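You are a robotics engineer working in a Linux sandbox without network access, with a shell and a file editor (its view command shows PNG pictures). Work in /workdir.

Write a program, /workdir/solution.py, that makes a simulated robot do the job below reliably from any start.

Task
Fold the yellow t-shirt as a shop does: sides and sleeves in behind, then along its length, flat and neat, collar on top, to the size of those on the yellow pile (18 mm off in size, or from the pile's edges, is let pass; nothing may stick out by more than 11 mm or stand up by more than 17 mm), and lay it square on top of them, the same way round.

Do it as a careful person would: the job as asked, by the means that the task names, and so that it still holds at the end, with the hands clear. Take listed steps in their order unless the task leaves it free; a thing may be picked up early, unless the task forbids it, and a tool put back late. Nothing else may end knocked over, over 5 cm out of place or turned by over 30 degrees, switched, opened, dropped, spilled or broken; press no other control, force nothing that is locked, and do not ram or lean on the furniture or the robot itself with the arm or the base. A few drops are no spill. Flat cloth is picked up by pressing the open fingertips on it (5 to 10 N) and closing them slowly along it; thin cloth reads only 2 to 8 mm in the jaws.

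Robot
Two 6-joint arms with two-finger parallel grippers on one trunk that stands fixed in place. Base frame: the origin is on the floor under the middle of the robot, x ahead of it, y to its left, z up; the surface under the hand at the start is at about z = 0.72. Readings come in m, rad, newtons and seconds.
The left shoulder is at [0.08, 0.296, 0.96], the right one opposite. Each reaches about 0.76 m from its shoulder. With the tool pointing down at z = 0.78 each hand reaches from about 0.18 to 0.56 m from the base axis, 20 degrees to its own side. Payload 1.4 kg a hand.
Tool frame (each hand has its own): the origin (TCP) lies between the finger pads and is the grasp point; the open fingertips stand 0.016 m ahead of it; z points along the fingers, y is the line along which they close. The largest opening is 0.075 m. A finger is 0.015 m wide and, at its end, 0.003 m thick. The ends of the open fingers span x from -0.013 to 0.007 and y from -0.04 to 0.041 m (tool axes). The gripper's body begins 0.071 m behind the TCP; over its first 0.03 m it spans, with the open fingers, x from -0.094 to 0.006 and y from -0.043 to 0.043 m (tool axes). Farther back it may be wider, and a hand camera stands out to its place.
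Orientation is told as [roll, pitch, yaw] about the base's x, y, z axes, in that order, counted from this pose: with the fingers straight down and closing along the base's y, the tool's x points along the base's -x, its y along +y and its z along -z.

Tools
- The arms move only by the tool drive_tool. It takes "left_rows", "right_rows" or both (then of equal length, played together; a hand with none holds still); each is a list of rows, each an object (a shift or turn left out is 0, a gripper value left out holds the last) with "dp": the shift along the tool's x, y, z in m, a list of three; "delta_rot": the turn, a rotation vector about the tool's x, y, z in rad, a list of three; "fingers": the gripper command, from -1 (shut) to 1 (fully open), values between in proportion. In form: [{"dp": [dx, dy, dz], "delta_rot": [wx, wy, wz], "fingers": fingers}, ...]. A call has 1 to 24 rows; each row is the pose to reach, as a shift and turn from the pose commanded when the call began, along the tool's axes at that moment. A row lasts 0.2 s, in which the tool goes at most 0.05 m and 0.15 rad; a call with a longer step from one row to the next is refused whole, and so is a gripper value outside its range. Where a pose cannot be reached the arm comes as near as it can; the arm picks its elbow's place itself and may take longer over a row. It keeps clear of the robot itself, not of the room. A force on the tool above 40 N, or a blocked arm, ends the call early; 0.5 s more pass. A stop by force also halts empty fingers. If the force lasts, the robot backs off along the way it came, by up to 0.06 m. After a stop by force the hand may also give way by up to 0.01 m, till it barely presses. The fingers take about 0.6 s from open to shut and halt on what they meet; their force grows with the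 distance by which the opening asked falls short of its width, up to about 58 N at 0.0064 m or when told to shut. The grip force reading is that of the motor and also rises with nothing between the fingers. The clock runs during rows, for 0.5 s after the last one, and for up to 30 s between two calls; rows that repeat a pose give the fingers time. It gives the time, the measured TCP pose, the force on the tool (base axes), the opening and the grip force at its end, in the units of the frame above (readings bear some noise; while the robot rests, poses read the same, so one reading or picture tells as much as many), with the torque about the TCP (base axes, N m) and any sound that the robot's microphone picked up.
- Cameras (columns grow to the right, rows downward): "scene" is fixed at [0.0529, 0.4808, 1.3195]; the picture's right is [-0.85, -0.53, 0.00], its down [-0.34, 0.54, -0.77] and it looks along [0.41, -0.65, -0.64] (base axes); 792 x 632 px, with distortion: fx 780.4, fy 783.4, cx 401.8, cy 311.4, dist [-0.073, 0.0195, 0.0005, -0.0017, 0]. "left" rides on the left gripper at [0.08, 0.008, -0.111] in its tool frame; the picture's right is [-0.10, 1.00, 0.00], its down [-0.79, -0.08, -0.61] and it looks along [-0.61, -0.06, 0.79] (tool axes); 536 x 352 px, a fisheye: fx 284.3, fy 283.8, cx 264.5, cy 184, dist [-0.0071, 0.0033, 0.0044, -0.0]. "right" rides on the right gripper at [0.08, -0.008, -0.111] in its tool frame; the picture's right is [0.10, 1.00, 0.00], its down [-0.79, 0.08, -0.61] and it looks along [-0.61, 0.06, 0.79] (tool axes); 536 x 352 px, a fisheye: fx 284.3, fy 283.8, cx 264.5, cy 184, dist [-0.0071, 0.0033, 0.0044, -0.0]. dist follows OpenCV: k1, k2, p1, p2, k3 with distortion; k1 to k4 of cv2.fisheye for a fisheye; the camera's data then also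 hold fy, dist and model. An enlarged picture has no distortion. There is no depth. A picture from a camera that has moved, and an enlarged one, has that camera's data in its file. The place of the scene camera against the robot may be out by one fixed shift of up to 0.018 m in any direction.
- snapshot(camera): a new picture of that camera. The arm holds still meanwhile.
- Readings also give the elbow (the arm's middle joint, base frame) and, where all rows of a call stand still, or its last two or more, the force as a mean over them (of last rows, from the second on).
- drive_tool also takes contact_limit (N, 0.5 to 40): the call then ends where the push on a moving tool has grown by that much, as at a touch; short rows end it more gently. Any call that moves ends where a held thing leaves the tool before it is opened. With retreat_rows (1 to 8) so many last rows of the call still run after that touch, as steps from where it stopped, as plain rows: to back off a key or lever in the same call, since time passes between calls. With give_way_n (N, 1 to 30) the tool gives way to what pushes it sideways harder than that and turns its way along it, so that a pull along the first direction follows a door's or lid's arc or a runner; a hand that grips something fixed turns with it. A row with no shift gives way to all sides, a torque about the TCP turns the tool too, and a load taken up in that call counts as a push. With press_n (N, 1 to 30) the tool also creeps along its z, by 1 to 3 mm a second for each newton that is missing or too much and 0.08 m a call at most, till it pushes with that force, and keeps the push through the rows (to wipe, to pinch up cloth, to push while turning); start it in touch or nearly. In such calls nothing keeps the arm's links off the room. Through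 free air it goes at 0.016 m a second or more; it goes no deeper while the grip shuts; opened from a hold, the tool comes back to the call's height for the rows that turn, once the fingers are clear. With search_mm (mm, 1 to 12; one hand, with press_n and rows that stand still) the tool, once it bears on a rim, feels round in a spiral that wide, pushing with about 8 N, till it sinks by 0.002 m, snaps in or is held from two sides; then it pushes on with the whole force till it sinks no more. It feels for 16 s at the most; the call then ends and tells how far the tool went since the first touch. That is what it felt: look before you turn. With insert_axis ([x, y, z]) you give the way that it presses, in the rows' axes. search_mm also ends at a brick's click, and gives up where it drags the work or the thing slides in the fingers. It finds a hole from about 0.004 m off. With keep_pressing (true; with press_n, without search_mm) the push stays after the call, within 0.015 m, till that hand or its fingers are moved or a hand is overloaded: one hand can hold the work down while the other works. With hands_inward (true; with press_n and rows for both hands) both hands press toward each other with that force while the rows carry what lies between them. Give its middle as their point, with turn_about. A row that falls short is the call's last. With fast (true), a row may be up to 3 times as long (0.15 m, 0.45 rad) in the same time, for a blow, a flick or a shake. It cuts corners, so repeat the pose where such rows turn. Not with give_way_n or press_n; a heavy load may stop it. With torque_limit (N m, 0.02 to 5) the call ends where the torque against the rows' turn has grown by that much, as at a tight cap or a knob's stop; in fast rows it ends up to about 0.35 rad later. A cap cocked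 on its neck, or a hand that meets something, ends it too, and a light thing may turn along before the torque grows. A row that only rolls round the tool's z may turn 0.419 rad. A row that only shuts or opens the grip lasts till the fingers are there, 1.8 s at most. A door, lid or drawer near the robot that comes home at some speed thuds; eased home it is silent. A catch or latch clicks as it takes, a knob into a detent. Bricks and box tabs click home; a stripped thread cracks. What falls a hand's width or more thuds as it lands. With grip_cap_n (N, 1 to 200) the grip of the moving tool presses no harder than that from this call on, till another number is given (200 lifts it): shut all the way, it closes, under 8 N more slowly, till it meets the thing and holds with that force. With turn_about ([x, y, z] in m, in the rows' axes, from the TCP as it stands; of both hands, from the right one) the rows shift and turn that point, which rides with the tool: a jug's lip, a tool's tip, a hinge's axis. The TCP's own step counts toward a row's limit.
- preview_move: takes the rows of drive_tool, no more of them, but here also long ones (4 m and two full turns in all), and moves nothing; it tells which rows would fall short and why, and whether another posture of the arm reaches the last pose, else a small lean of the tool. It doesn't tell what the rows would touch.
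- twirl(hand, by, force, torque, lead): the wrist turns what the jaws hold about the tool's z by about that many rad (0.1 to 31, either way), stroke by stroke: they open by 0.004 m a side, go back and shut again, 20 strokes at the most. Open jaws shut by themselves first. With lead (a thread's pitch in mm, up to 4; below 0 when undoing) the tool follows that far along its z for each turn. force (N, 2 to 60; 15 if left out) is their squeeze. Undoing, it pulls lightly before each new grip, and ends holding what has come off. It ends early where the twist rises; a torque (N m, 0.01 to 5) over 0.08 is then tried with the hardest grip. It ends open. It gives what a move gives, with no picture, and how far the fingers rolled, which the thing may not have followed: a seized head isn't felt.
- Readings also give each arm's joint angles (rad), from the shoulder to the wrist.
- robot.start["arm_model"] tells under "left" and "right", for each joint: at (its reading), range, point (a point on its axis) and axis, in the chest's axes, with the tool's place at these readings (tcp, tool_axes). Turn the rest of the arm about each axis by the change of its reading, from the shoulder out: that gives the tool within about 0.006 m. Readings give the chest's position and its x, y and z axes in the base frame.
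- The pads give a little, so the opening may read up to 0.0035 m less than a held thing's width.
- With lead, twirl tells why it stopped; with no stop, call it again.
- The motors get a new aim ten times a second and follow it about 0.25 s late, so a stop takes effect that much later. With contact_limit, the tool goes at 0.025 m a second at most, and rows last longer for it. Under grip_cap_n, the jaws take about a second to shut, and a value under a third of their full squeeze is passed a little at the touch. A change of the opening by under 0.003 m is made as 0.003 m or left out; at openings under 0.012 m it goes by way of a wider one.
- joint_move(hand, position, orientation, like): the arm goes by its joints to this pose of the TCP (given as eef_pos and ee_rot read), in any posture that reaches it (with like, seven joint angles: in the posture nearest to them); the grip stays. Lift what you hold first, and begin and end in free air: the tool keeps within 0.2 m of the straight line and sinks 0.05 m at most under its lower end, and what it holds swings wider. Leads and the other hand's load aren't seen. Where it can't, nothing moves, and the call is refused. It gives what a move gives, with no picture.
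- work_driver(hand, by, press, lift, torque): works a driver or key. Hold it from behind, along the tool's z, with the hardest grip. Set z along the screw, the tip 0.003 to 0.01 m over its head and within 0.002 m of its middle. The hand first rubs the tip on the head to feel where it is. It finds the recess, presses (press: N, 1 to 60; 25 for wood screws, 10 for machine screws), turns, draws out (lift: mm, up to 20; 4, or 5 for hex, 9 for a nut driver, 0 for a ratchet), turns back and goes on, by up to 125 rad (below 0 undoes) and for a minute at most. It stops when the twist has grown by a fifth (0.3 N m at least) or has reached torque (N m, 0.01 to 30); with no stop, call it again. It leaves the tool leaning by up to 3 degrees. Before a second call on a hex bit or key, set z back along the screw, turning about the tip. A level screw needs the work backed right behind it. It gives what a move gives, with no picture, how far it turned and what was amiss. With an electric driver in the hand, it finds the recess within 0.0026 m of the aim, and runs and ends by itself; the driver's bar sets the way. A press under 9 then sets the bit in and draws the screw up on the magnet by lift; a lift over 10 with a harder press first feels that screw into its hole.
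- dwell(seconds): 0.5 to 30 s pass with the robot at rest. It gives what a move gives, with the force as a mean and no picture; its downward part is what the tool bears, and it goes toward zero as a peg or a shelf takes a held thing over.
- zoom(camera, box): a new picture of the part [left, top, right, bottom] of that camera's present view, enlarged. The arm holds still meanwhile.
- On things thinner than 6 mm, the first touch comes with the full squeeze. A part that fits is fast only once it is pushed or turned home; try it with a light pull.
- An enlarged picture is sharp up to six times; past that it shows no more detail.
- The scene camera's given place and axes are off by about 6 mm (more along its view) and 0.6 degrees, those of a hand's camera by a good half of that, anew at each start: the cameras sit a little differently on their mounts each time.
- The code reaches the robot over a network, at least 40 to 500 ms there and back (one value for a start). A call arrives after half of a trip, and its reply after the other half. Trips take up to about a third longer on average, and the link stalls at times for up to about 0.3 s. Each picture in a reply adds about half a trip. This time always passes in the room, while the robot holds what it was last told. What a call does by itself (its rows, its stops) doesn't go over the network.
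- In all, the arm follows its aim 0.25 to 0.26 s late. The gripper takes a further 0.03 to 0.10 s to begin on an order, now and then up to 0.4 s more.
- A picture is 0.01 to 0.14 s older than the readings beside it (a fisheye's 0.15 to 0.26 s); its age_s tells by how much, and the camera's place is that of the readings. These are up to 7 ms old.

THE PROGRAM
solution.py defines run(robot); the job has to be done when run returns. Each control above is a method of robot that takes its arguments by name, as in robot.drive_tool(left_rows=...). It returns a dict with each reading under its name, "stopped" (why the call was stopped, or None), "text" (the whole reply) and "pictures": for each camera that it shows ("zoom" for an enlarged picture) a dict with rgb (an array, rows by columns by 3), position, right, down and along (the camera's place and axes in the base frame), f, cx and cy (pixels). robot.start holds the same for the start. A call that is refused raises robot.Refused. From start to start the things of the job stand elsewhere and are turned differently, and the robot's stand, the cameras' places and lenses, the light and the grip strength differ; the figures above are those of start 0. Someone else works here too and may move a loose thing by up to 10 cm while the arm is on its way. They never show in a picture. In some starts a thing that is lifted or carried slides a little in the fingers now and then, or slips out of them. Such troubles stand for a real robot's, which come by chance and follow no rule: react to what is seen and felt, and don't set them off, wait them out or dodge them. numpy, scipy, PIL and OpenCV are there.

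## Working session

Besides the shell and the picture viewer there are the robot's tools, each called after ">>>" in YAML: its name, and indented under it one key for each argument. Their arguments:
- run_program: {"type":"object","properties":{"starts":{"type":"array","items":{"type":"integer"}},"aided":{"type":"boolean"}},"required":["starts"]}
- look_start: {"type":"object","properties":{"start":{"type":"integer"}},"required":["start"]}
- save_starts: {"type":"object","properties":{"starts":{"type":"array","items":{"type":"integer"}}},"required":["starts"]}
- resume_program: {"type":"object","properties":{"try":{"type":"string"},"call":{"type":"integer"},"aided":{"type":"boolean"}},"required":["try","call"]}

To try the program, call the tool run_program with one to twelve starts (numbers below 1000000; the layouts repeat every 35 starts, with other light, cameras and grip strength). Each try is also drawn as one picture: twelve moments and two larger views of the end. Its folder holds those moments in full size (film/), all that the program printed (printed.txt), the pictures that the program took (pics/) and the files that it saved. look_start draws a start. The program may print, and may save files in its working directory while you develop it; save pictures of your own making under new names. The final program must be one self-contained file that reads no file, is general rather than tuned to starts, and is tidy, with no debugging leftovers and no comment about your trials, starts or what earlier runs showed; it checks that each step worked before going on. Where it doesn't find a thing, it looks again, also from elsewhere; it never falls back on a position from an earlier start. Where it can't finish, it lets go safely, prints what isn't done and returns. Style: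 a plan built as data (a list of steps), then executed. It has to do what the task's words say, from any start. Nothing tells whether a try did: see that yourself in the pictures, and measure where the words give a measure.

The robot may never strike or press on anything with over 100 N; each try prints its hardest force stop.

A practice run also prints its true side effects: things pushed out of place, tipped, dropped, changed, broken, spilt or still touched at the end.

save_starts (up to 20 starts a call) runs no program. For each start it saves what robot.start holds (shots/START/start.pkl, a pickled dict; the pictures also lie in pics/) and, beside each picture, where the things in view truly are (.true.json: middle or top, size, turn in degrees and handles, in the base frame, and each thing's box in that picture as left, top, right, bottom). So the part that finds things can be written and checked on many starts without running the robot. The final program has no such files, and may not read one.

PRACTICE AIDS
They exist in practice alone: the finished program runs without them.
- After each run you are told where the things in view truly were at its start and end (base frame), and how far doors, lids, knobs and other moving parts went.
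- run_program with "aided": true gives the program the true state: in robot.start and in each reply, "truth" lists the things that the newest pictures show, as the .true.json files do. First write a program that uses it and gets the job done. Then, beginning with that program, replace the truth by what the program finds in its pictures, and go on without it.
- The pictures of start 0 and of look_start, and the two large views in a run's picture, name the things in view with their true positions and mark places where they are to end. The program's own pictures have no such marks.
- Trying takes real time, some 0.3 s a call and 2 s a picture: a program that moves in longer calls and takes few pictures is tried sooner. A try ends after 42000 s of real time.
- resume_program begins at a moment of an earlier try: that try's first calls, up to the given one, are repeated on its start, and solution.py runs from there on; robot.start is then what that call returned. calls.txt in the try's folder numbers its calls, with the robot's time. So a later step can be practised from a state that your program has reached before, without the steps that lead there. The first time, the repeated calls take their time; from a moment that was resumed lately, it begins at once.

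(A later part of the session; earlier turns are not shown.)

View /workdir/v/a.jpg

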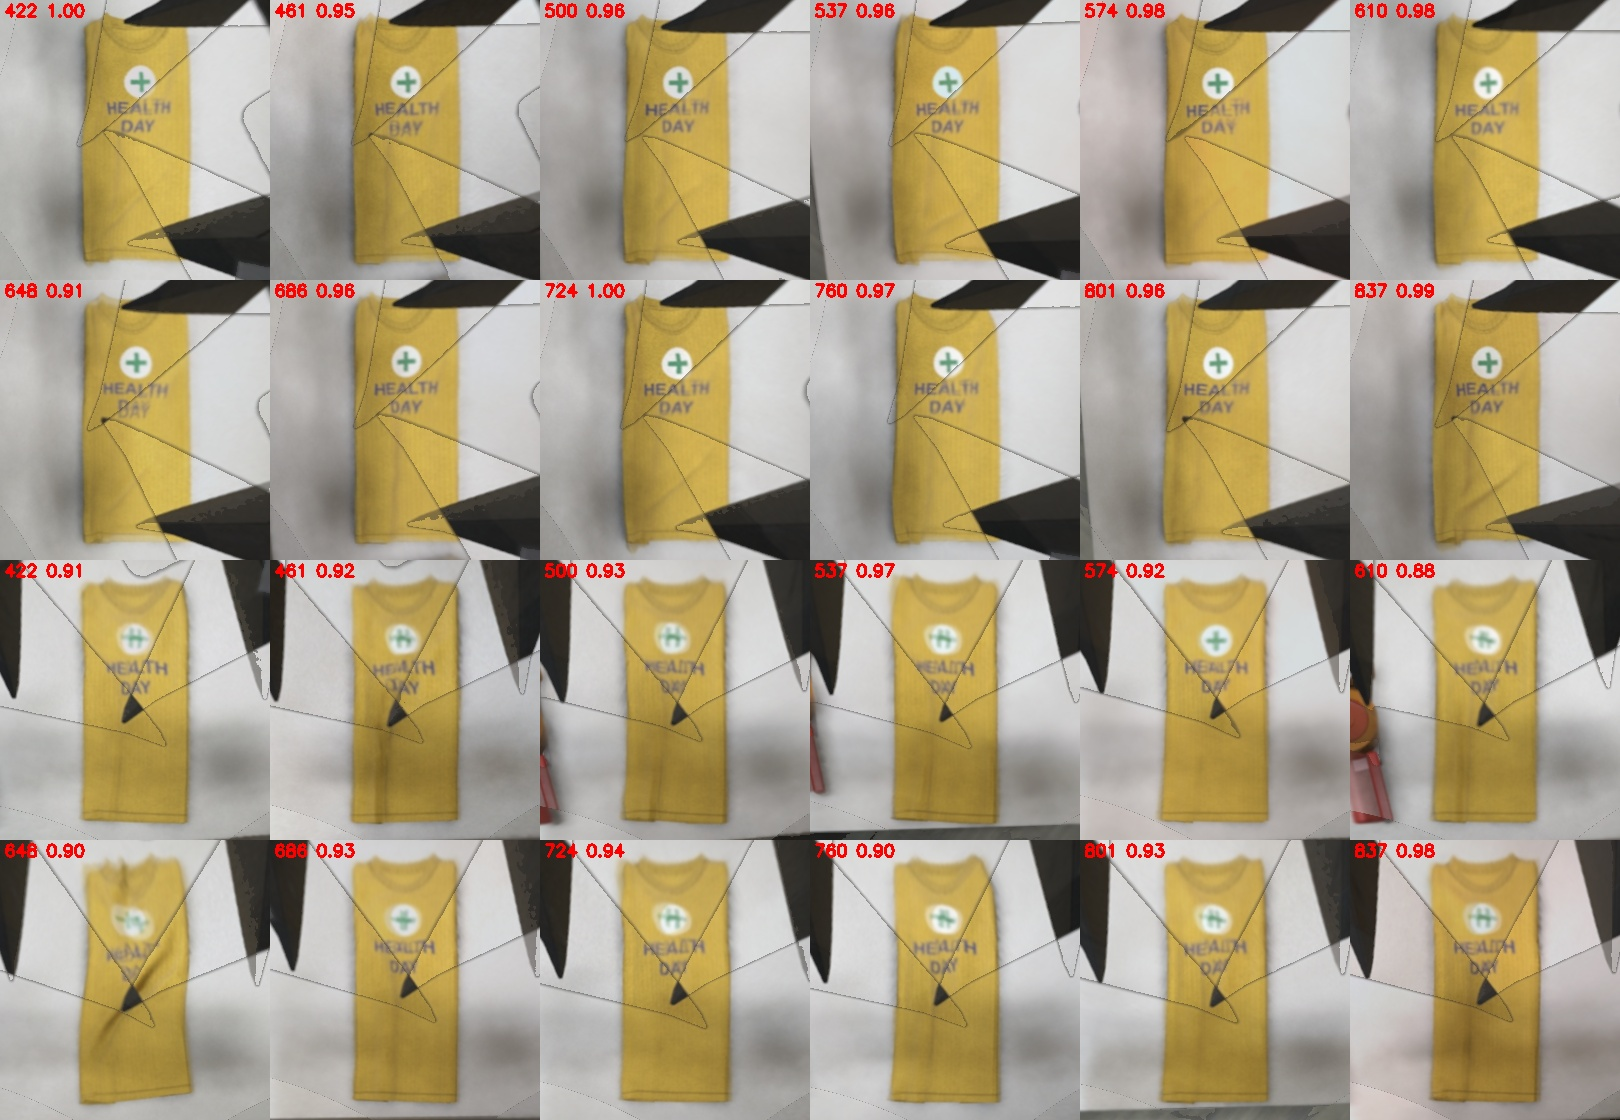

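View /workdir/v/b.jpg

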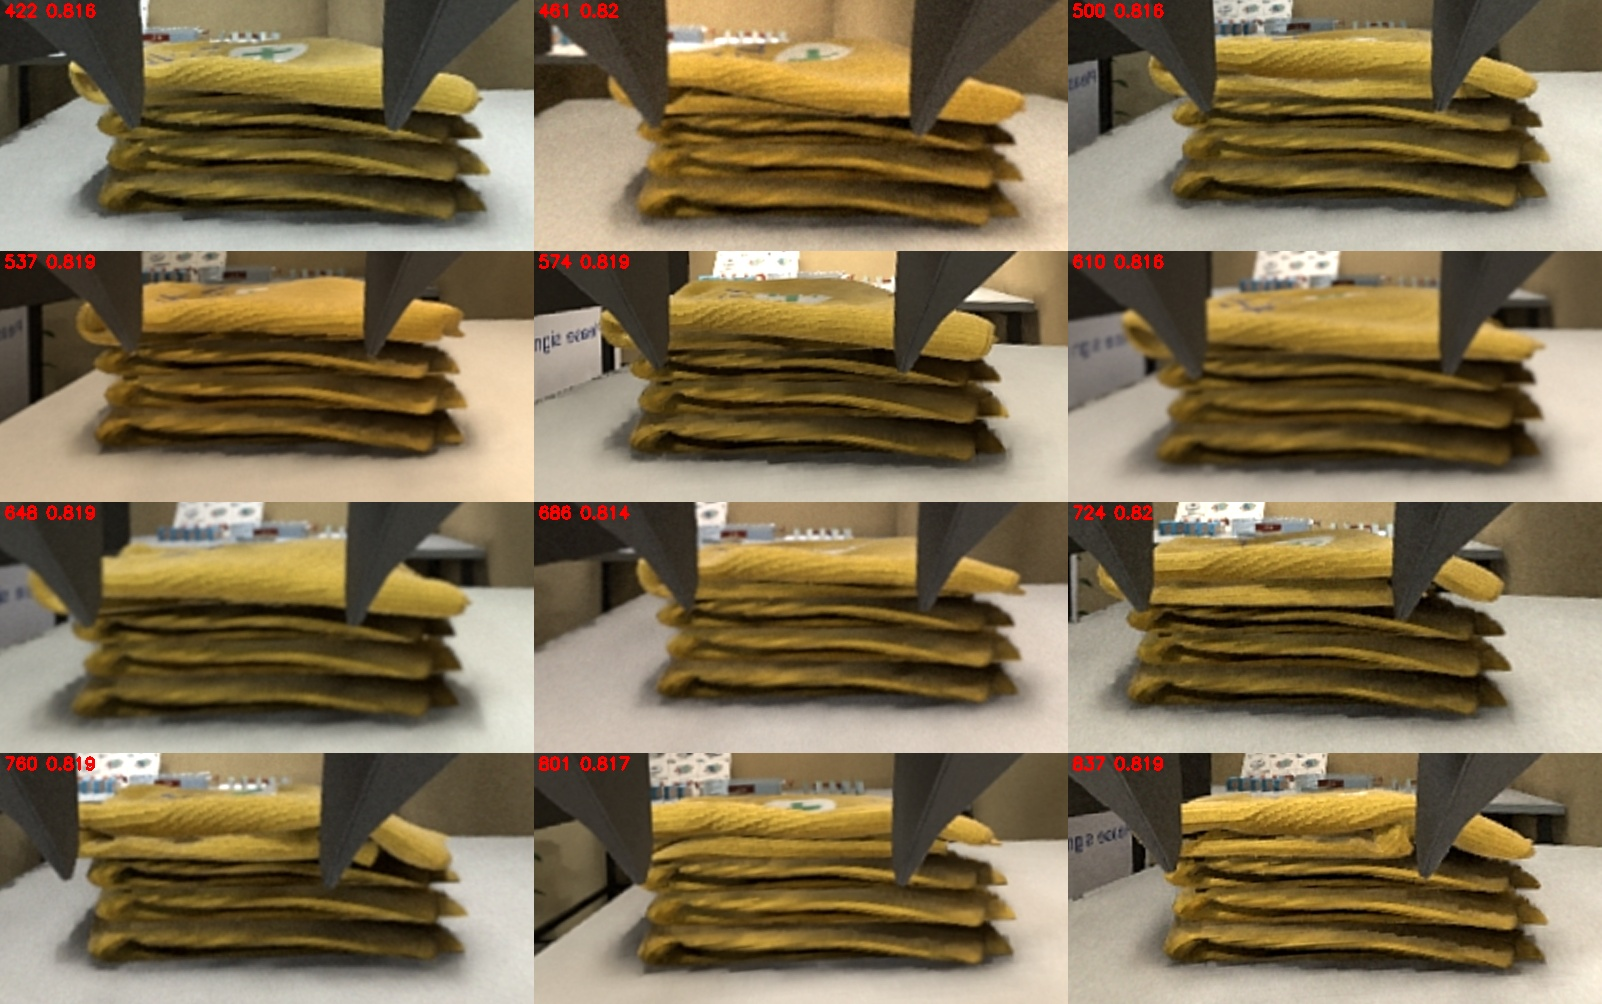

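```bash
cd /workdir; ls; wc -l src/*.py; cat src/e_job.py
```

```text
build.py
cal1.py
cal2.py
cal3.py
cal4.py
cal5.py
cam.py
d2.py
d3.py
dry.py
e1.py
e2.py
e3.py
e4.py
e5.py
e6.py
e7.py
fake.py
kin.py
lg.py
lib0.py
lib1.py
lib2.py
mk10.py
mk11.py
mk12.py
mk13.py
mk14.py
mk15.py
mk16.py
mk17.py
mk18.py
mk5.py
mk6.py
mk7.py
mk8.py
mk9.py
mkvar.py
mont.py
off.py
old
p1.py
p2.py
p3.py
pics
pl1.py
pl2.py
r1.py
r10.py
r11.py
r12.py
r13.py
r14.py
r15.py
r16.py
r17.py
r17b.py
r18.py
r19.py
r2.py
r20.py
r20b.py
r21.py
r22.py
r23.py
r24.py
r25.py
r26.py
r27.py
r28.py
r29.py
r3.py
r4.py
r5.py
r6.py
r7.py
r7old.py
r8.py
r9.py
rep.py
runs
seg.py
shots
solution.py
src
start0
t1.py
t10.py
t11.py
t12.py
t13.py
t2.py
t3.py
t4.py
t5.py
t6.py
t7.py
t8.py
t9.py
tfake.py
tmp
truths.py
v
vis0.py
w1.py
  171 src/a_geom.py
  195 src/b_vision.py
   27 src/c_shapes.py
  122 src/d_move.py
  392 src/e_job.py
   20 src/x_extra.py
   27 src/x_ghost.py
   66 src/z_dev.py
 1020 total


# ---------------------------------------------------------------- the job

TRIES = 3
TOLERANCE = 0.018                     # how far the folded shirt's edges may lie from the pile's
AGREEMENT = 0.6                       # the share of an outline that has to match the pictures
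SURVEY = [{"left": [0.28, 0.20, 0.975, -10, 0, 0], "right": [0.28, -0.30, 0.975, -10, 0, 0]},
          {"left": [0.28, 0.20, 0.975, -35, 0, 0], "right": [0.28, -0.15, 0.975, 25, 0, 0]}]
ELSEWHERE = np.array([[0, 0, 0, 0, 0, 0], [0.03, 0.04, 0.05, 15, 0, 0], [-0.02, -0.04, 0.07, -15, -8, 0]])
PARKED = [0.32, 0.30, 0.96, -20, 0, 0]

SLANT = 53                            # the heading at which both hands reach the shirt's left side
SIDE_PINCHES = [(0.208, 0.098), (HEM + 0.025, 0.109)]     # on the left fold, at the shoulder and at the hem
SIDE_SPAN = 0.428
SIDE_FOLD_X, SIDE_END = 0.405, -0.018  # where the shirt is hung up, and how far beyond that the hands let go
STRIP_PLACE = np.array([0.44, 0.125])
STRIP_TOUCHES = [(0.115, 0.06, -45, 10), (-0.12, -0.02, -42, -18)]     # the tilts keep the arms apart
TAUT = 0.015                          # how much the hands draw apart while they slide the shirt

NEAR_PILE_Y = -0.21
FOLD_AT = -0.01                       # where the strip is pinched, along its length
FOLD_SPAN, FOLD_OPENING, FOLD_STAGES = 0.135, 0.05, 2
FOLD_TILT, HANG_TILT = 24, 24         # the hands tilt further while the strip hangs, which keeps its sides shut
FOLD_VIEW = dict(height=0.13, span=0.17, tilt=22)
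LAY = [(0.127, 0.29, 45), (0.122, 0.235, 42), (-0.008, 0.125, 33),     # along the pile, height above it, swing
       (-0.078, 0.055, 26), (-0.106, 0.024, 24), (-0.118, 0.016, 24)]

PUSH_ANGLE = -85.5                    # from the pile's heading to a push square on its left side
FRICTION_RADIUS = 0.094               # how far from its middle the pile's weight bears, on average
PUSHES = np.array([(length, length * rate) for length in np.r_[0, np.arange(0.03, 0.19, 0.015)] for rate in range(-450, 451, 50)])


class Job:
    """The hands, and the shirt and the pile as last seen."""

    def __init__(self, robot):
        self.hands = Hands(robot)
        self.shirt = self.pile = None
        self.home = None              # the pile where it stood before it was touched
        self.bare_pile = None         # the pile where it stood to take the shirt
        self.attempt = 0

    def sight(self, pictures, guess, doubt, least_edges):
        """The thing as the pictures show it, or None. The hands are then steered by what they saw."""
        thing = fit(pictures, guess, doubt, 2.5 * PLAY)
        if thing.edge_count < least_edges or thing.agreement < AGREEMENT:
            return None
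        for picture in pictures:
            picture.arm.error = picture.error
        return thing

    def find(self, expected, view):
        """Look for a thing round the place where it is expected, from elsewhere if need be."""
        x, y = expected.place
        for shift in ELSEWHERE:
            for hand in view:
                self.hands.arms[hand].error = self.hands.arms[hand].usual_error
            self.hands.move({hand: view[hand] + shift for hand in view}, WIDE)
            pictures = self.hands.look(view)
            guess = search(pictures, expected.shape, (x - 0.13, x + 0.13, y - 0.13, y + 0.13), expected.heading + np.arange(-42, 43, 6))
            thing = self.sight(pictures, guess, 0.05, 35)
            if thing:
                return thing
        raise Trouble(f"the {expected.shape.name} is not to be seen")

    def find_shirt(self):
        y = self.shirt.place[1]
        self.shirt = self.find(self.shirt, {"left": [0.30, y + 0.17, 0.965, -15, 0, 0], "right": [0.28, min(y - 0.17, -0.1), 0.965, 22, 0, 0]})

    def find_pile(self):
        self.pile = self.find(self.pile, {"right": [*self.pile.at(-0.05, 0), self.pile.shape.top + 0.19, self.pile.heading, 0, 0]})

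    def look_again(self, thing, hands=HANDS):
        """A thing as the hands see it from where they are, just before they touch it."""
        seen = self.sight(self.hands.look(hands), thing, 0.03, 20)
        if not seen:
            raise Trouble(f"the {thing.shape.name} no longer lies where it was seen")
        return seen

    def pinch(self, poses, opening, force, stages, plumb=False):
        """Pinch the shirt; wider and more slowly if that has failed before."""
        self.hands.pinch(poses, opening + 0.007 * self.attempt, force, stages + self.attempt, plumb)

    def turn(self, place, heading, touches, opening, delay):
        """Slide the shirt to a new place and heading; a delay over 1 holds the shift back.

        Each hand has a touch: its u, v and yaw on the shirt, and the tilt that it takes on the way."""
        shirt, count = self.shirt, int(np.clip(abs(heading - self.shirt.heading) / 4.4, 10, 22))
        paths = {hand: [] for hand in HANDS}
        for k in np.r_[0, eased(count)]:
            stage = Thing(shirt.shape, shirt.place + (place - shirt.place) * k ** delay, shirt.heading + (heading - shirt.heading) * k, shirt.warp)
            for hand, (u, v, yaw, tilt) in zip(HANDS, touches):
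                point = stage.at(u * (1 + TAUT * k), v * (1 + TAUT * k))
                needed = self.hands.arms[hand].tilt_needed(point, stage.heading + yaw) if shirt.shape is STRIP else 0
                paths[hand].append([*point, shirt.shape.top, stage.heading + yaw, needed + tilt * k, 0])
        self.hands.slide({hand: np.array(path) for hand, path in paths.items()}, 5, opening)
        self.shirt = Thing(shirt.shape, place, heading)

    def strip_axis(self):
        """A point on the middle line of the strip, abreast of the badge, and that line's heading."""
        shirt = self.shirt
        near, far = ((shirt.at(u, v) + shirt.at(u, -v)) / 2 for u, v in (STRIP_SIDE[0], STRIP_SIDE[-1]))
        heading = bearing(far - near)
        return near + unit(heading) * ((shirt.at(*STRIP.badge) - near) @ unit(heading)), heading

    def pile_left(self):
        return max(self.pile.at(u, WIDTH / 2 + 0.008)[1] for u in (-LENGTH / 2, LENGTH / 2))

    def let_go(self):
        """Lay down what the hands hold, open them and raise them."""
        hands = self.hands
        if any(HOLDING < arm.opening < 0.022 for arm in hands.arms.values()):
            tips = [arm.tip() for arm in hands.arms.values()]
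            floor = PILE_TOP if any(np.linalg.norm(tip[:2] - self.pile.place) < 0.16 for tip in tips) else TABLE
            goals = hands.shifted(HANDS, [0, 0, min(floor + 0.03 - min(tip[2] for tip in tips), 0)])
            with suppress(Trouble):
                hands.move({hand: goal * [1, 1, 1, 1, 0.6, 0.4] for hand, goal in goals.items()})
        with suppress(Trouble):
            hands.release([0, 0], 0.04)


# ---------------------------------------------------------------- the steps

def survey(job):
    """Find the shirt and the pile, and learn the arms' errors from the shirt's known outline."""
    pictures = []
    for view in SURVEY:
        job.hands.move({hand: view[hand] + ELSEWHERE[job.attempt] for hand in HANDS}, WIDE)
        pictures += job.hands.look()
    guess = search(pictures, FLAT, (0.28, 0.64, -0.2, 0.28), np.arange(-40, 41, 5))
    shirt = fit(pictures, guess, 0.05, ERROR_SPREAD, (0.06, 0.045, 0.03, 0.018, 0.01, 0.008))
    if shirt.edge_count < 120 or shirt.agreement < 0.85:
        raise Trouble("no yellow t-shirt is seen lying flat")
    for arm in job.hands.arms.values():
        arm.usual_error = arm.error = np.mean([picture.error for picture in pictures if picture.arm is arm], 0)
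    job.shirt = Thing(SHIRT, shirt.place, shirt.heading)
    area = (0.22, 0.58, -0.64, min(shirt.place[1] - 0.27, -0.18))
    job.pile = search([picture for picture in pictures if picture.arm.hand == "right"], PILE, area, np.arange(-40, 41, 5))


def pile_is_seen(job):
    job.find_pile()


def turn_shirt(job):
    job.find_shirt()
    shirt = job.shirt
    room = 0 if job.attempt else np.clip(job.pile_left() + 0.315 - shirt.place[1], 0, 0.03)
    sleeve = np.clip(0.61 - shirt.at(0, 0.17)[0], 0.07, 0.1)
    job.turn(np.array([0.495, shirt.place[1] + room]), SLANT, [(sleeve, 0.17, -40, 0), (-0.14, -0.115, -40, 0)], 0.05, 0.8)


def side_is_in_reach(job):
    job.find_shirt()
    far, near = (job.shirt.at(*pinch)[0] for pinch in SIDE_PINCHES)
    if abs(job.shirt.heading - SLANT) > 12 or near < 0.245 or far > 0.58:
        raise Trouble("the shirt's left side is out of reach")


def fold_sides(job):
    """Hang the shirt from its left fold, lay its right side down, and lay the body back over it."""
    if job.attempt:
        job.find_shirt()
    hands = job.hands
    tilt = hands.arms["left"].tilt_needed(job.shirt.at(*SIDE_PINCHES[0]), job.shirt.heading)

    def over(height):
        return np.r_[between(*(job.shirt.at(*pinch) for pinch in SIDE_PINCHES), SHIRT.top + height), 0, tilt, 0]

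    def at(out, height, swing, rise):
        """A row for abreast, and the direction in which a hand gives out more cloth there."""
        return [*(origin + out * unit(-3)), TABLE + height, -3, SIDE_SPAN, swing, 8, 0, *unit(180 - rise)]

    for height in 0.08, 0.03:
        hands.move(abreast(over(height), facing=False))
        job.shirt = job.look_again(job.shirt)
    job.pinch(abreast(over(0), facing=False), 0.035, 7, 2)
    begin = np.r_[over(0), 0, 0]
    origin = np.array([SIDE_FOLD_X, max(job.pile_left() + 0.275, min(0.03, job.shirt.place[1] + 0.04))])
    lifted = [*(begin[:2] + [0.012, -0.008]), TABLE + 0.08, begin[3] + 2, SIDE_SPAN, 7, tilt, 0, 0, 0]
    swung = [*((begin[:2] + origin) / 2 + [0.02, 0]), TABLE + 0.27, (begin[3] - 3) / 2, SIDE_SPAN, 26, tilt / 2 + 8, 4, 0, 0]
    hanging, spread = at(0, 0.41, 46, 90), at(0.19, 0.2, 36, 90)
    for waypoints, count in [
            ([begin, lifted], 4),
            ([lifted, swung, hanging], 13),
            ([hanging, at(0.02, 0.37, 44, 90), spread], 10),
            ([spread, at(SIDE_END + 0.118, 0.118, 27, 45), at(SIDE_END + 0.022, 0.035, 25, 10), at(SIDE_END, 0.014, 25, 0)], 12)]:
        rows = curve(waypoints, count)
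        paths = abreast(rows[:, :8], facing=False)
        for hand, (_, v) in zip(HANDS, SIDE_PINCHES):
            paths[hand][:, [0, 2]] += 2 * (v - 0.095) * rows[:, 8:]
        hands.carry(paths)
    hands.release([-0.02, 0])
    job.shirt = Thing(STRIP, origin + (SIDE_END + 0.093) * unit(-3), 88)


def sides_are_in(job):
    job.find_shirt()


def turn_strip(job):
    if job.attempt:
        job.find_shirt()
    job.turn(STRIP_PLACE, -3, STRIP_TOUCHES, WIDE, 2)


def strip_is_ahead(job):
    job.find_shirt()
    if abs(job.shirt.heading) > 16 or np.linalg.norm(job.shirt.place - STRIP_PLACE) > 0.04:
        raise Trouble("the strip does not lie straight ahead")


def way_home(pile, home):
    """The two side pushes, each a length and a turn, that take the pile home best, and how poor that way is."""
    length, turn = PUSHES.T
    effort = 0.7 * (length > 0) + turn ** 2 / np.maximum(length, 0.01) / 4000
    first = length * unit(pile.heading + turn / 2 + PUSH_ANGLE)
    second = length * unit(pile.heading + turn[:, None] + turn / 2 + PUSH_ANGLE)
    miss = (pile.place - home.place)[:, None, None] + first[:, :, None] + second
    askew = pile.heading - home.heading + turn[:, None] + turn
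    costs = (miss ** 2).sum(0) / 0.013 ** 2 + (askew / 7) ** 2 + effort[:, None] + effort
    pushes = PUSHES[list(np.unravel_index(costs.argmin(), costs.shape))]
    return [push for push in pushes if push[0]], costs.min()


def near_pile(home):
    """The pile where both hands reach it, set so that it is easy to push home."""
    choices = [Thing(PILE, [x, NEAR_PILE_Y], heading) for x in np.arange(0.375, 0.44, 0.015) for heading in range(-15, 7, 3)]
    return min(choices, key=lambda pile: way_home(pile, home)[1] + (pile.heading / 12) ** 2 + ((pile.place[0] - 0.39) / 0.03) ** 2)


def fetch_pile(job):
    """Press on the middle of the pile and draw it."""
    job.find_pile()
    pile = job.pile
    job.hands.move({"right": [*pile.at(-0.02, 0), PILE_TOP + 0.09, pile.heading, 0, 0]})
    if np.linalg.norm(job.look_again(pile, ["right"]).place - pile.place) > 0.025:
        raise Trouble("the pile has been moved")
    job.home = job.home or pile
    goal = near_pile(job.home)
    begin, way = np.r_[pile.place, PILE_TOP, pile.heading, 0, 0], np.r_[goal.place - pile.place, 0, goal.heading - pile.heading, 0, 0]
    way[:2] += 0.01 * unit(bearing(way))
    steps = np.r_[0, eased(int(np.clip(np.linalg.norm(way[:2]) / 0.015, 8, 24)))]
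    job.hands.slide({"right": begin + steps[:, None] * way}, 10, WIDE)
    job.pile = goal


def pile_is_near(job):
    job.find_pile()
    job.bare_pile = job.pile
    if np.linalg.norm(job.pile.place - near_pile(job.home).place) > 0.025:
        raise Trouble("the pile is not within reach of both hands")


def fold_onto_pile(job):
    """Hang the strip from its middle, and lay both halves on the pile, the hem's half below.

    Both are looked at from the same pose of the hands, so that the cameras' errors cancel."""
    if job.attempt:
        job.find_shirt()
        pile_is_near(job)
    hands = job.hands

    def on_strip(height, swing=0, span=FOLD_SPAN, tilt=FOLD_TILT):
        point, heading = job.strip_axis()
        return [*(point + (FOLD_AT - BADGE) * unit(heading)), STRIP.top + height, heading, span, swing, tilt, tilt]

    def on_pile(along, height, swing=0, span=FOLD_SPAN, tilt=FOLD_TILT):
        return [*job.pile.at(along + PILE_MIDDLE[0], PILE_MIDDLE[1]), PILE_TOP + height, job.pile.heading, span, swing, tilt, tilt]

    def carry(waypoints, count):
        hands.carry(abreast(curve(waypoints, count), facing=True))

    hands.move(abreast(on_pile(-0.03, **FOLD_VIEW), facing=True), FOLD_OPENING)
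    job.pile = job.look_again(job.pile)
    errors_at_pile = [arm.error for arm in hands.arms.values()]
    hands.move(abreast(on_strip(**FOLD_VIEW), facing=True))
    job.shirt = job.look_again(job.shirt)
    hands.move(abreast(on_strip(0.04), facing=True))
    job.pinch(abreast(on_strip(0), facing=True), FOLD_OPENING, 12, FOLD_STAGES, plumb=True)
    tilt = FOLD_TILT + HANG_TILT
    lifted = on_strip(0.07, 4, tilt=FOLD_TILT + HANG_TILT / 4)
    hanging = np.add(on_strip(0.32, 32, tilt=tilt), [0.03, -0.06, 0, (job.pile.heading - job.shirt.heading) / 2, 0, 0, 0, 0])
    lay = [on_pile(along, height, swing, tilt=FOLD_TILT + HANG_TILT * min(height / 0.125, 1)) for along, height, swing in LAY]
    carry([on_strip(0), lifted], 4)
    for arm, error in zip(hands.arms.values(), errors_at_pile):
        arm.error = error
    carry([lifted, on_strip(0.16, 12, tilt=tilt), hanging, lay[0]], 17)
    carry(lay[:3], 10)
    carry(lay[2:], 10)
    hands.release(-0.012 * unit(job.pile.heading), 0.04)
    job.pile = Thing(ON_PILE, job.bare_pile.at(*PILE_MIDDLE), job.bare_pile.heading)
    hands.move({"left": PARKED, "right": [*job.pile.at(-0.05, -0.06), 0.98, job.pile.heading + 20, 0, 0]}, WIDE)


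def shirt_is_on_pile(job):
    """Each edge of the folded shirt lies on the pile's, as far as the camera can tell."""
    aim = job.pile
    job.find_pile()
    corners = both_sides(PACKET_SIDE)
    shifts = np.array([job.pile.at(*corner) - aim.at(*corner) for corner in corners])
    off = max(abs((shifts[i] + shifts[i - 1]) @ unit(aim.heading + 90 * i)) / 2 for i in range(4))
    if off > TOLERANCE + SLACK:
        raise Trouble(f"an edge of the folded shirt lies {off * 1000:.0f} mm from the pile's")


def push_pile(job, length, turn):
    """Push on the lowest shirt's left side with both fingertips, off its middle as far as the turn needs."""
    hands, pile = job.hands, job.pile
    offset = np.clip(-np.radians(turn) / length * FRICTION_RADIUS ** 2, -0.04, 0.04)

    def pushed(k):
        return Thing(pile.shape, pile.place + k * length * unit(pile.heading + k * turn / 2 + PUSH_ANGLE), pile.heading + k * turn)

    def beside(stage, gap=0.0, height=0.013 + 0.002 * job.attempt):
        yaw = stage.heading + PUSH_ANGLE + 180
        return [*(stage.place + (WIDTH / 2 + gap) * unit(yaw) + offset * unit(yaw - 90)), TABLE + height, yaw, -15, 0]

    hands.move({"right": beside(pile, 0.04, 0.15)}, WIDE)
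    hands.move({"right": beside(pile, 0.04)})
    job.pile = pushed(1)
    try:
        steps = eased(4 + int(max(length / 0.012, abs(turn) / 3)))
        hands.follow({"right": [beside(pile, gap) for gap in (0.034, 0.022, 0.01)] + [beside(pushed(k)) for k in steps]})
    finally:
        here = hands.now("right")
        hands.follow({"right": curve([here + np.r_[back * unit(here[3]), up, 0, 0, 0] for back, up in ((0, 0), (0.03, 0.01), (0.04, 0.14))], 7)})


def return_pile(job):
    """Push the pile home by stages, looking after each."""
    if not job.home:
        return
    job.hands.move({"left": PARKED})
    if job.attempt or job.pile.shape is PILE:
        job.find_pile()
    for _ in range(4):
        pushes, _ = way_home(job.pile, job.home)
        if not pushes:
            break
        push_pile(job, *pushes[0])
        job.find_pile()


def pile_is_home(job):
    if job.home and (np.linalg.norm(job.home.place - job.pile.place) > 0.04 or abs(job.home.heading - job.pile.heading) > 25):
        raise Trouble("the pile is not back in its place")


# ---------------------------------------------------------------- the plan
# once: the step cannot be done over when its moves have run through. always: it is done even after a failure.

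Step = namedtuple("Step", "name action check once always", defaults=(False, False))

PLAN = [
    Step("find the shirt and the pile", survey, pile_is_seen),
    Step("turn the shirt within reach of both hands", turn_shirt, side_is_in_reach),
    Step("fold the sides and sleeves in behind", fold_sides, sides_are_in, once=True),
    Step("turn the shirt back", turn_strip, strip_is_ahead),
    Step("draw the pile within reach", fetch_pile, pile_is_near),
    Step("fold the shirt along its length, square on the pile", fold_onto_pile, shirt_is_on_pile, once=True),
    Step("push the pile back to its place", return_pile, pile_is_home, always=True),
]


def carry_out(job, step):
    """Do a step till its check passes. Gives what is wrong in the end, or None."""
    for job.attempt in range(TRIES):
        ran_through = False
        try:
            step.action(job)
            ran_through = True
            step.check(job)
            return None
        except Trouble as trouble:
            wrong = trouble
        if not ran_through:
            job.let_go()
        elif step.once:
            break
    return wrong


def run(robot):
    job, failed = Job(robot), False
    for step in PLAN:
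        if failed and not step.always:
            print(f"Not done: {step.name}.")
        elif wrong := carry_out(job, step):
            print(f"Not done: {step.name} ({wrong}).")
            failed = True
```

```bash
cd /workdir; cat src/a_geom.py src/d_move.py
```

```text
"""Fold the yellow t-shirt as a shop does and lay it on the yellow pile.

The shirt is turned on the table till both hands reach its left side, pinched there, lifted and laid
down in a zigzag, which folds both sides in behind. The strip is turned back, pinched across its
middle and laid on the pile, which is drawn within reach for that and pushed back afterwards.
"""
from collections import namedtuple
from contextlib import suppress

import cv2
import numpy as np
from scipy.interpolate import PchipInterpolator, RBFInterpolator
from scipy.spatial.transform import Rotation

HANDS = ("left", "right")
TABLE = 0.72                          # height of the table top
TOOL_DOWN = np.diag([-1.0, 1.0, -1.0])
FINGERTIP = 0.016                     # how far the fingertips stand ahead of the TCP
WIDE = 0.075                          # the largest opening


class Trouble(Exception):
    """A step did not work."""


# ---------------------------------------------------------------- geometry
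# A pose is (x, y, z, yaw, tilt, lean) of the fingertips, in m and degrees. The fingers close across
# the yaw; tilt swings them forward along it, lean to its right. The camera rides behind them.

def unit(degrees):
    return np.array([np.cos(np.radians(degrees)), np.sin(np.radians(degrees))])


def bearing(vector):
    return np.degrees(np.arctan2(vector[1], vector[0]))


def skew(v):
    return np.array([[0, -v[2], v[1]], [v[2], 0, -v[0]], [-v[1], v[0], 0]])


def turned(rotvec):
    return cv2.Rodrigues(np.asarray(rotvec, float))[0]


def rotvec(matrix):
    return cv2.Rodrigues(matrix)[0].ravel()


def squared_up(axes):
    u, _, vt = np.linalg.svd(np.array(axes, float).T)
    return u @ vt


def tool_axes(yaw, tilt, lean):
    yaw, tilt, lean = np.radians([yaw, tilt, lean])
    return turned([0, 0, yaw]) @ turned([-lean, 0, 0]) @ turned([0, -tilt, 0]) @ TOOL_DOWN


def eased(count):
    """Fractions of a way, one for each row, slow at both ends."""
    t = np.arange(1, count + 1) / count
    return t - 0.8 * np.sin(2 * np.pi * t) / (2 * np.pi)


def curve(waypoints, count):
    """Rows along a smooth curve through waypoints that begin with x, y, z."""
    waypoints = np.array(waypoints, float)
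    way = np.r_[0, np.cumsum(np.linalg.norm(np.diff(waypoints[:, :3], axis=0), axis=1) + 1e-4)]
    return PchipInterpolator(way / way[-1], waypoints)(eased(count))


# ---------------------------------------------------------------- arms
# An arm's error is what its readings leave out: six joint offsets (rad) and a shift (m).

ERROR_SPREAD = np.r_[np.radians([0.8, 0.5, 0.6, 2.0, 1.8, 2.2]), 0.003, 0.003, 0.005]
PLAY = np.r_[np.radians([0.1, 0.1, 0.15, 0.7, 0.5, 0.4]), 0.0015, 0.0015, 0.002]
SEEN_TOO_HIGH = 0.004                 # how much higher a hand seems in its own pictures than it is
JOINTS = [0, 1, 3, 4, 5, 6]           # the seventh listed joint is fixed


class Arm:
    """One arm's kinematics, its latest readings and its estimated error."""

    def __init__(self, hand, start):
        model, chest = start["arm_model"][hand], np.array(start["chest position"])
        axes = np.array(model["axis"])[JOINTS]
        self.hand = hand
        self.zero = np.array(model["at"])[JOINTS]
        self.points = np.array(model["point"])[JOINTS] + chest
        self.axes = axes / np.linalg.norm(axes, axis=1, keepdims=True)
        self.zero_axes = squared_up(model["tool_axes"])
        self.zero_tip = np.array(model["tcp"]) + chest + self.zero_axes[:, 2] * FINGERTIP
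        self.limits = np.array(model["range"])[JOINTS] + np.outer([0.07, 0.07, 0.07, 0.07, 0.07, 0.03], [1, -1])
        self.limits[2, 0] = 0.72      # a nearly straight elbow misreads forces
        self.usual_error = np.zeros(9)
        self.error = np.zeros(9)
        self.read(start)
        self.pose = np.r_[self.tip(), np.degrees(start[hand + "_ee_rot"][2]), 0, 0]

    def read(self, reply):
        self.tcp = np.array(reply[self.hand + "_eef_pos"])
        self.rotation = Rotation.from_euler("xyz", reply[self.hand + "_ee_rot"]).as_matrix() @ TOOL_DOWN
        self.joints = np.array(reply[self.hand + "_joint angles"])[JOINTS]
        self.opening = reply[self.hand + "_opening"]

    def forward(self, joints):
        """Fingertip, tool axes, and how a turn of each joint shifts and turns the fingertip."""
        rotation, shift, points, axes = np.eye(3), np.zeros(3), np.zeros((6, 3)), np.zeros((6, 3))
        for i in range(6):
            points[i], axes[i] = rotation @ self.points[i] + shift, rotation @ self.axes[i]
            rotation = rotation @ turned(self.axes[i] * (joints[i] - self.zero[i]))
            shift = points[i] - rotation @ self.points[i]
        tip = rotation @ self.zero_tip + shift
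        return tip, rotation @ self.zero_axes, np.vstack([np.cross(axes, tip - points).T, axes.T])

    def error_effect(self, joints, point=None):
        """The matrix that takes an error to the shift and turn of the fingertip, or of a point on the hand."""
        tip, _, effect = self.forward(joints)
        if point is not None:
            effect[:3] -= skew(point - tip) @ effect[3:]
        return np.hstack([effect, np.eye(6, 3)])

    def slip(self, joints):
        """The shift and turn from the fingertips as read to the true ones. An upright hand's height is as read."""
        slip, slant = self.error_effect(joints) @ self.error, 1 + self.forward(joints)[1][2, 2]
        slip[2] = (slip[2] - SEEN_TOO_HIGH) * min(slant / 0.1, 1)
        return slip

    def tip(self):
        return self.tcp + self.rotation[:, 2] * FINGERTIP + self.slip(self.joints)[:3]

    def inverse(self, tip, rotation, joints):
        """Joints that put the fingertips there, with the nearest orientation that the arm can take."""
        weight = np.r_[1, 1, 1, 0.02, 0.02, 0.02]
        low, high = self.limits.T - [np.minimum(self.usual_error[:6], 0), np.maximum(self.usual_error[:6], 0)]
        for _ in range(30):
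            now, axes, effect = self.forward(joints)
            miss, effect, free = weight * np.r_[tip - now, rotvec(rotation @ axes.T)], weight[:, None] * effect, np.ones(6, bool)
            for _ in range(6):
                step = np.linalg.solve((effect * free).T @ (effect * free) + 2e-5 * np.eye(6), (effect * free).T @ miss)
                stuck = free & np.where(step < 0, joints <= low, joints >= high)
                if not stuck.any():
                    break
                free[stuck.argmax()] = False
            size = np.abs(step).max()
            joints = np.clip(joints + step * min(1, 0.3 / max(size, 1e-9)), low, high)
            if size < 2e-3:
                break
        return joints

    def tilt_needed(self, place, yaw):
        """The least tilt with which the fingertips reach a place on the table, both at one height."""
        for tilt in range(0, 42, 3):
            axes = tool_axes(yaw, tilt, 0)
            reached = self.forward(self.inverse(np.r_[place, TABLE + 0.04], axes, self.zero))[1]
            if np.linalg.norm(rotvec(axes @ reached.T)) < 0.015:
                break
        return tilt

    def aims(self, poses):
        """The TCP places and tool axes to command so that the fingertips truly take these poses."""
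        aims, joints = [], self.joints
        for pose in poses:
            slip = self.slip(joints)
            tip = pose[:3] - slip[:3]
            joints = self.inverse(tip, turned(-slip[3:]) @ tool_axes(*pose[3:]), joints)
            axes = self.forward(joints)[1]
            aims.append((tip - axes[:, 2] * FINGERTIP, axes))
        return aims



# ---------------------------------------------------------------- moving

ROW_SHIFT, ROW_TURN, CALL_ROWS = 0.048, 0.145, 24
HOLDING = 0.0012                      # shut jaws that read wider than this have cloth between them
TWO_PLIES = 0.0022                    # and wider than this, a pinch of both the front and the back


def finger_command(opening):
    return float(np.clip(2 * opening / WIDE - 1, -1, 1))


def abreast(rows, facing):
    """Both hands' poses from rows of x, y, z, heading, span, swing, left tilt, right tilt.

    The hands stand side by side across the heading and close along it; swing brings the fingers of both
    forward. The right hand is turned to the left, and the left one either faces it or is turned alike.
    """
    x, y, z, heading, span, swing, *tilts = np.atleast_2d(rows).T
    paths = {}
    for hand, side, tilt in zip(HANDS, (1, -1), tilts):
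        out, turn = side * span / 2 * unit(heading + 90), -side if facing else 1
        paths[hand] = np.column_stack([x + out[0], y + out[1], z, heading + 90 * turn, tilt, swing * turn])
    return paths


def between(left, right, z):
    """The x, y, z, heading and span with which the hands stand at two places."""
    return [*(left + right) / 2, z, (bearing(left - right) + 90) % 360 - 180, np.linalg.norm(left - right)]


class Hands:
    """Both arms, with their grips and cameras."""

    def __init__(self, robot):
        self.robot = robot
        self.arms = {hand: Arm(hand, robot.start) for hand in HANDS}

    def drive(self, rows, **options):
        try:
            reply = self.robot.drive_tool(**{hand + "_rows": rows[hand] for hand in rows}, **options)
        except self.robot.Refused as refusal:
            raise Trouble(f"a move was refused: {refusal}") from refusal
        for arm in self.arms.values():
            arm.read(reply)
        if reply["stopped"]:
            raise Trouble(f"a move was stopped: {reply['stopped']}")

    def follow(self, paths, opening=None, **options):
        """Take the fingertips through poses, a row for each, with more rows where a step is too long."""
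        arms = [self.arms[hand] for hand in paths]
        aims = list(zip(*(arm.aims(np.atleast_2d(paths[arm.hand])) for arm in arms)))
        stages, grips = [[(arm.tcp, arm.rotation) for arm in arms]], []
        for stage, width in zip(aims, np.broadcast_to(opening, len(aims))):
            steps = [(p0, r0, p1 - p0, rotvec(r0.T @ r1)) for (p0, r0), (p1, r1) in zip(stages[-1], stage)]
            count = 1 + int(max(max(np.linalg.norm(shift) / ROW_SHIFT, np.linalg.norm(turn) / ROW_TURN) for *_, shift, turn in steps))
            stages += [[(p0 + shift * k, r0 @ turned(turn * k)) for p0, r0, shift, turn in steps] for k in np.arange(1, count + 1) / count]
            grips += [{} if width is None else {"fingers": finger_command(width)}] * count
        for arm in arms:
            arm.pose = np.atleast_2d(paths[arm.hand])[-1]
        for first in range(0, len(grips), CALL_ROWS):
            begin, *chunk = stages[first:first + CALL_ROWS + 1]
            self.drive({arm.hand: [{"dp": (r0.T @ (stage[i][0] - p0)).tolist(), "delta_rot": rotvec(r0.T @ stage[i][1]).tolist(), **grip}
                                   for stage, grip in zip(chunk, grips[first:])] for i, (arm, (p0, r0)) in enumerate(zip(arms, begin))}, **options)
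        for arm in arms:
            lag = arm.rotation.T @ (arm.tip() - arm.pose[:3])
            if np.linalg.norm(lag) > 0.03:
                self.drive({arm.hand: [{"dp": (lag * k).tolist()} for k in eased(int(np.linalg.norm(lag) / 0.025) + 1)]})
                raise Trouble(f"the {arm.hand} hand does not get where it should")

    def move(self, goals, opening=None):
        """Go straight to a pose for each hand, and come to rest gently."""
        begins = {hand: self.now(hand) for hand in goals}
        ways = {hand: np.ravel(goals[hand]) - begins[hand] for hand in goals}
        count = 3 + int(max(max(np.linalg.norm(way[:3]) / 0.028, np.linalg.norm(way[3:]) / 5) for way in ways.values()))
        self.follow({hand: begins[hand] + eased(count)[:, None] * ways[hand] for hand in goals}, opening)

    def now(self, hand):
        return np.r_[self.arms[hand].tip(), self.arms[hand].pose[3:]]

    def shifted(self, hands, shift):
        return {hand: self.now(hand) + np.r_[shift, 0, 0, 0] for hand in hands}

    def press(self, poses, force, opening, plumb=False):
        """Set the open fingertips down at these poses and press straight down. Gives the options that go on pressing."""
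        self.move(poses, opening)
        down = np.mean([self.arms[hand].rotation.T @ [0, 0, -1] for hand in poses], 0)
        pressing = {"press_n": force, "insert_axis": (down / np.linalg.norm(down)).tolist()} if plumb else {"press_n": force}
        self.drive({hand: [{"dp": [0, 0, 0]}] * 4 for hand in poses}, **pressing)
        return pressing

    def slide(self, paths, force, opening):
        """Come down at the start of each path, press, take what lies there along the paths, and rise."""
        self.move({hand: path[0] + [0, 0, 0.07, 0, 0, 0] for hand, path in paths.items()}, opening)
        self.press({hand: path[0] for hand, path in paths.items()}, force, opening)
        self.follow({hand: path[1:] - path[0] + self.now(hand) for hand, path in paths.items()}, press_n=force)
        self.move(self.shifted(paths, [0, 0, 0.07]))

    def pinch(self, poses, opening, force, stages, plumb):
        """Pick up flat cloth: press the open fingertips on it and close them slowly, in so many stages."""
        pressing = self.press(poses, force, opening, plumb)
        rows = [{"fingers": finger_command(width)} for width in np.linspace(opening, 0, stages + 1)[1:]]
        self.drive({hand: rows for hand in poses}, **pressing)
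        self.check_hold(TWO_PLIES)

    def check_hold(self, least=HOLDING):
        for hand, arm in self.arms.items():
            if arm.opening < least:
                raise Trouble(f"the {hand} hand does not hold the cloth")

    def carry(self, paths):
        self.follow(paths)
        self.check_hold()

    def release(self, away, opening=0.03):
        """Open a little, then leave upward and to the side."""
        leave = np.outer([0, 0.02, 0.04, 0.4, 1], np.r_[away, 0.065, 0, 0, 0])
        self.follow({hand: self.now(hand) + leave for hand in HANDS}, opening)

    def look(self, hands=HANDS):
        return [Picture(self.robot.snapshot(camera=hand)["pictures"][hand], self.arms[hand]) for hand in hands]
```

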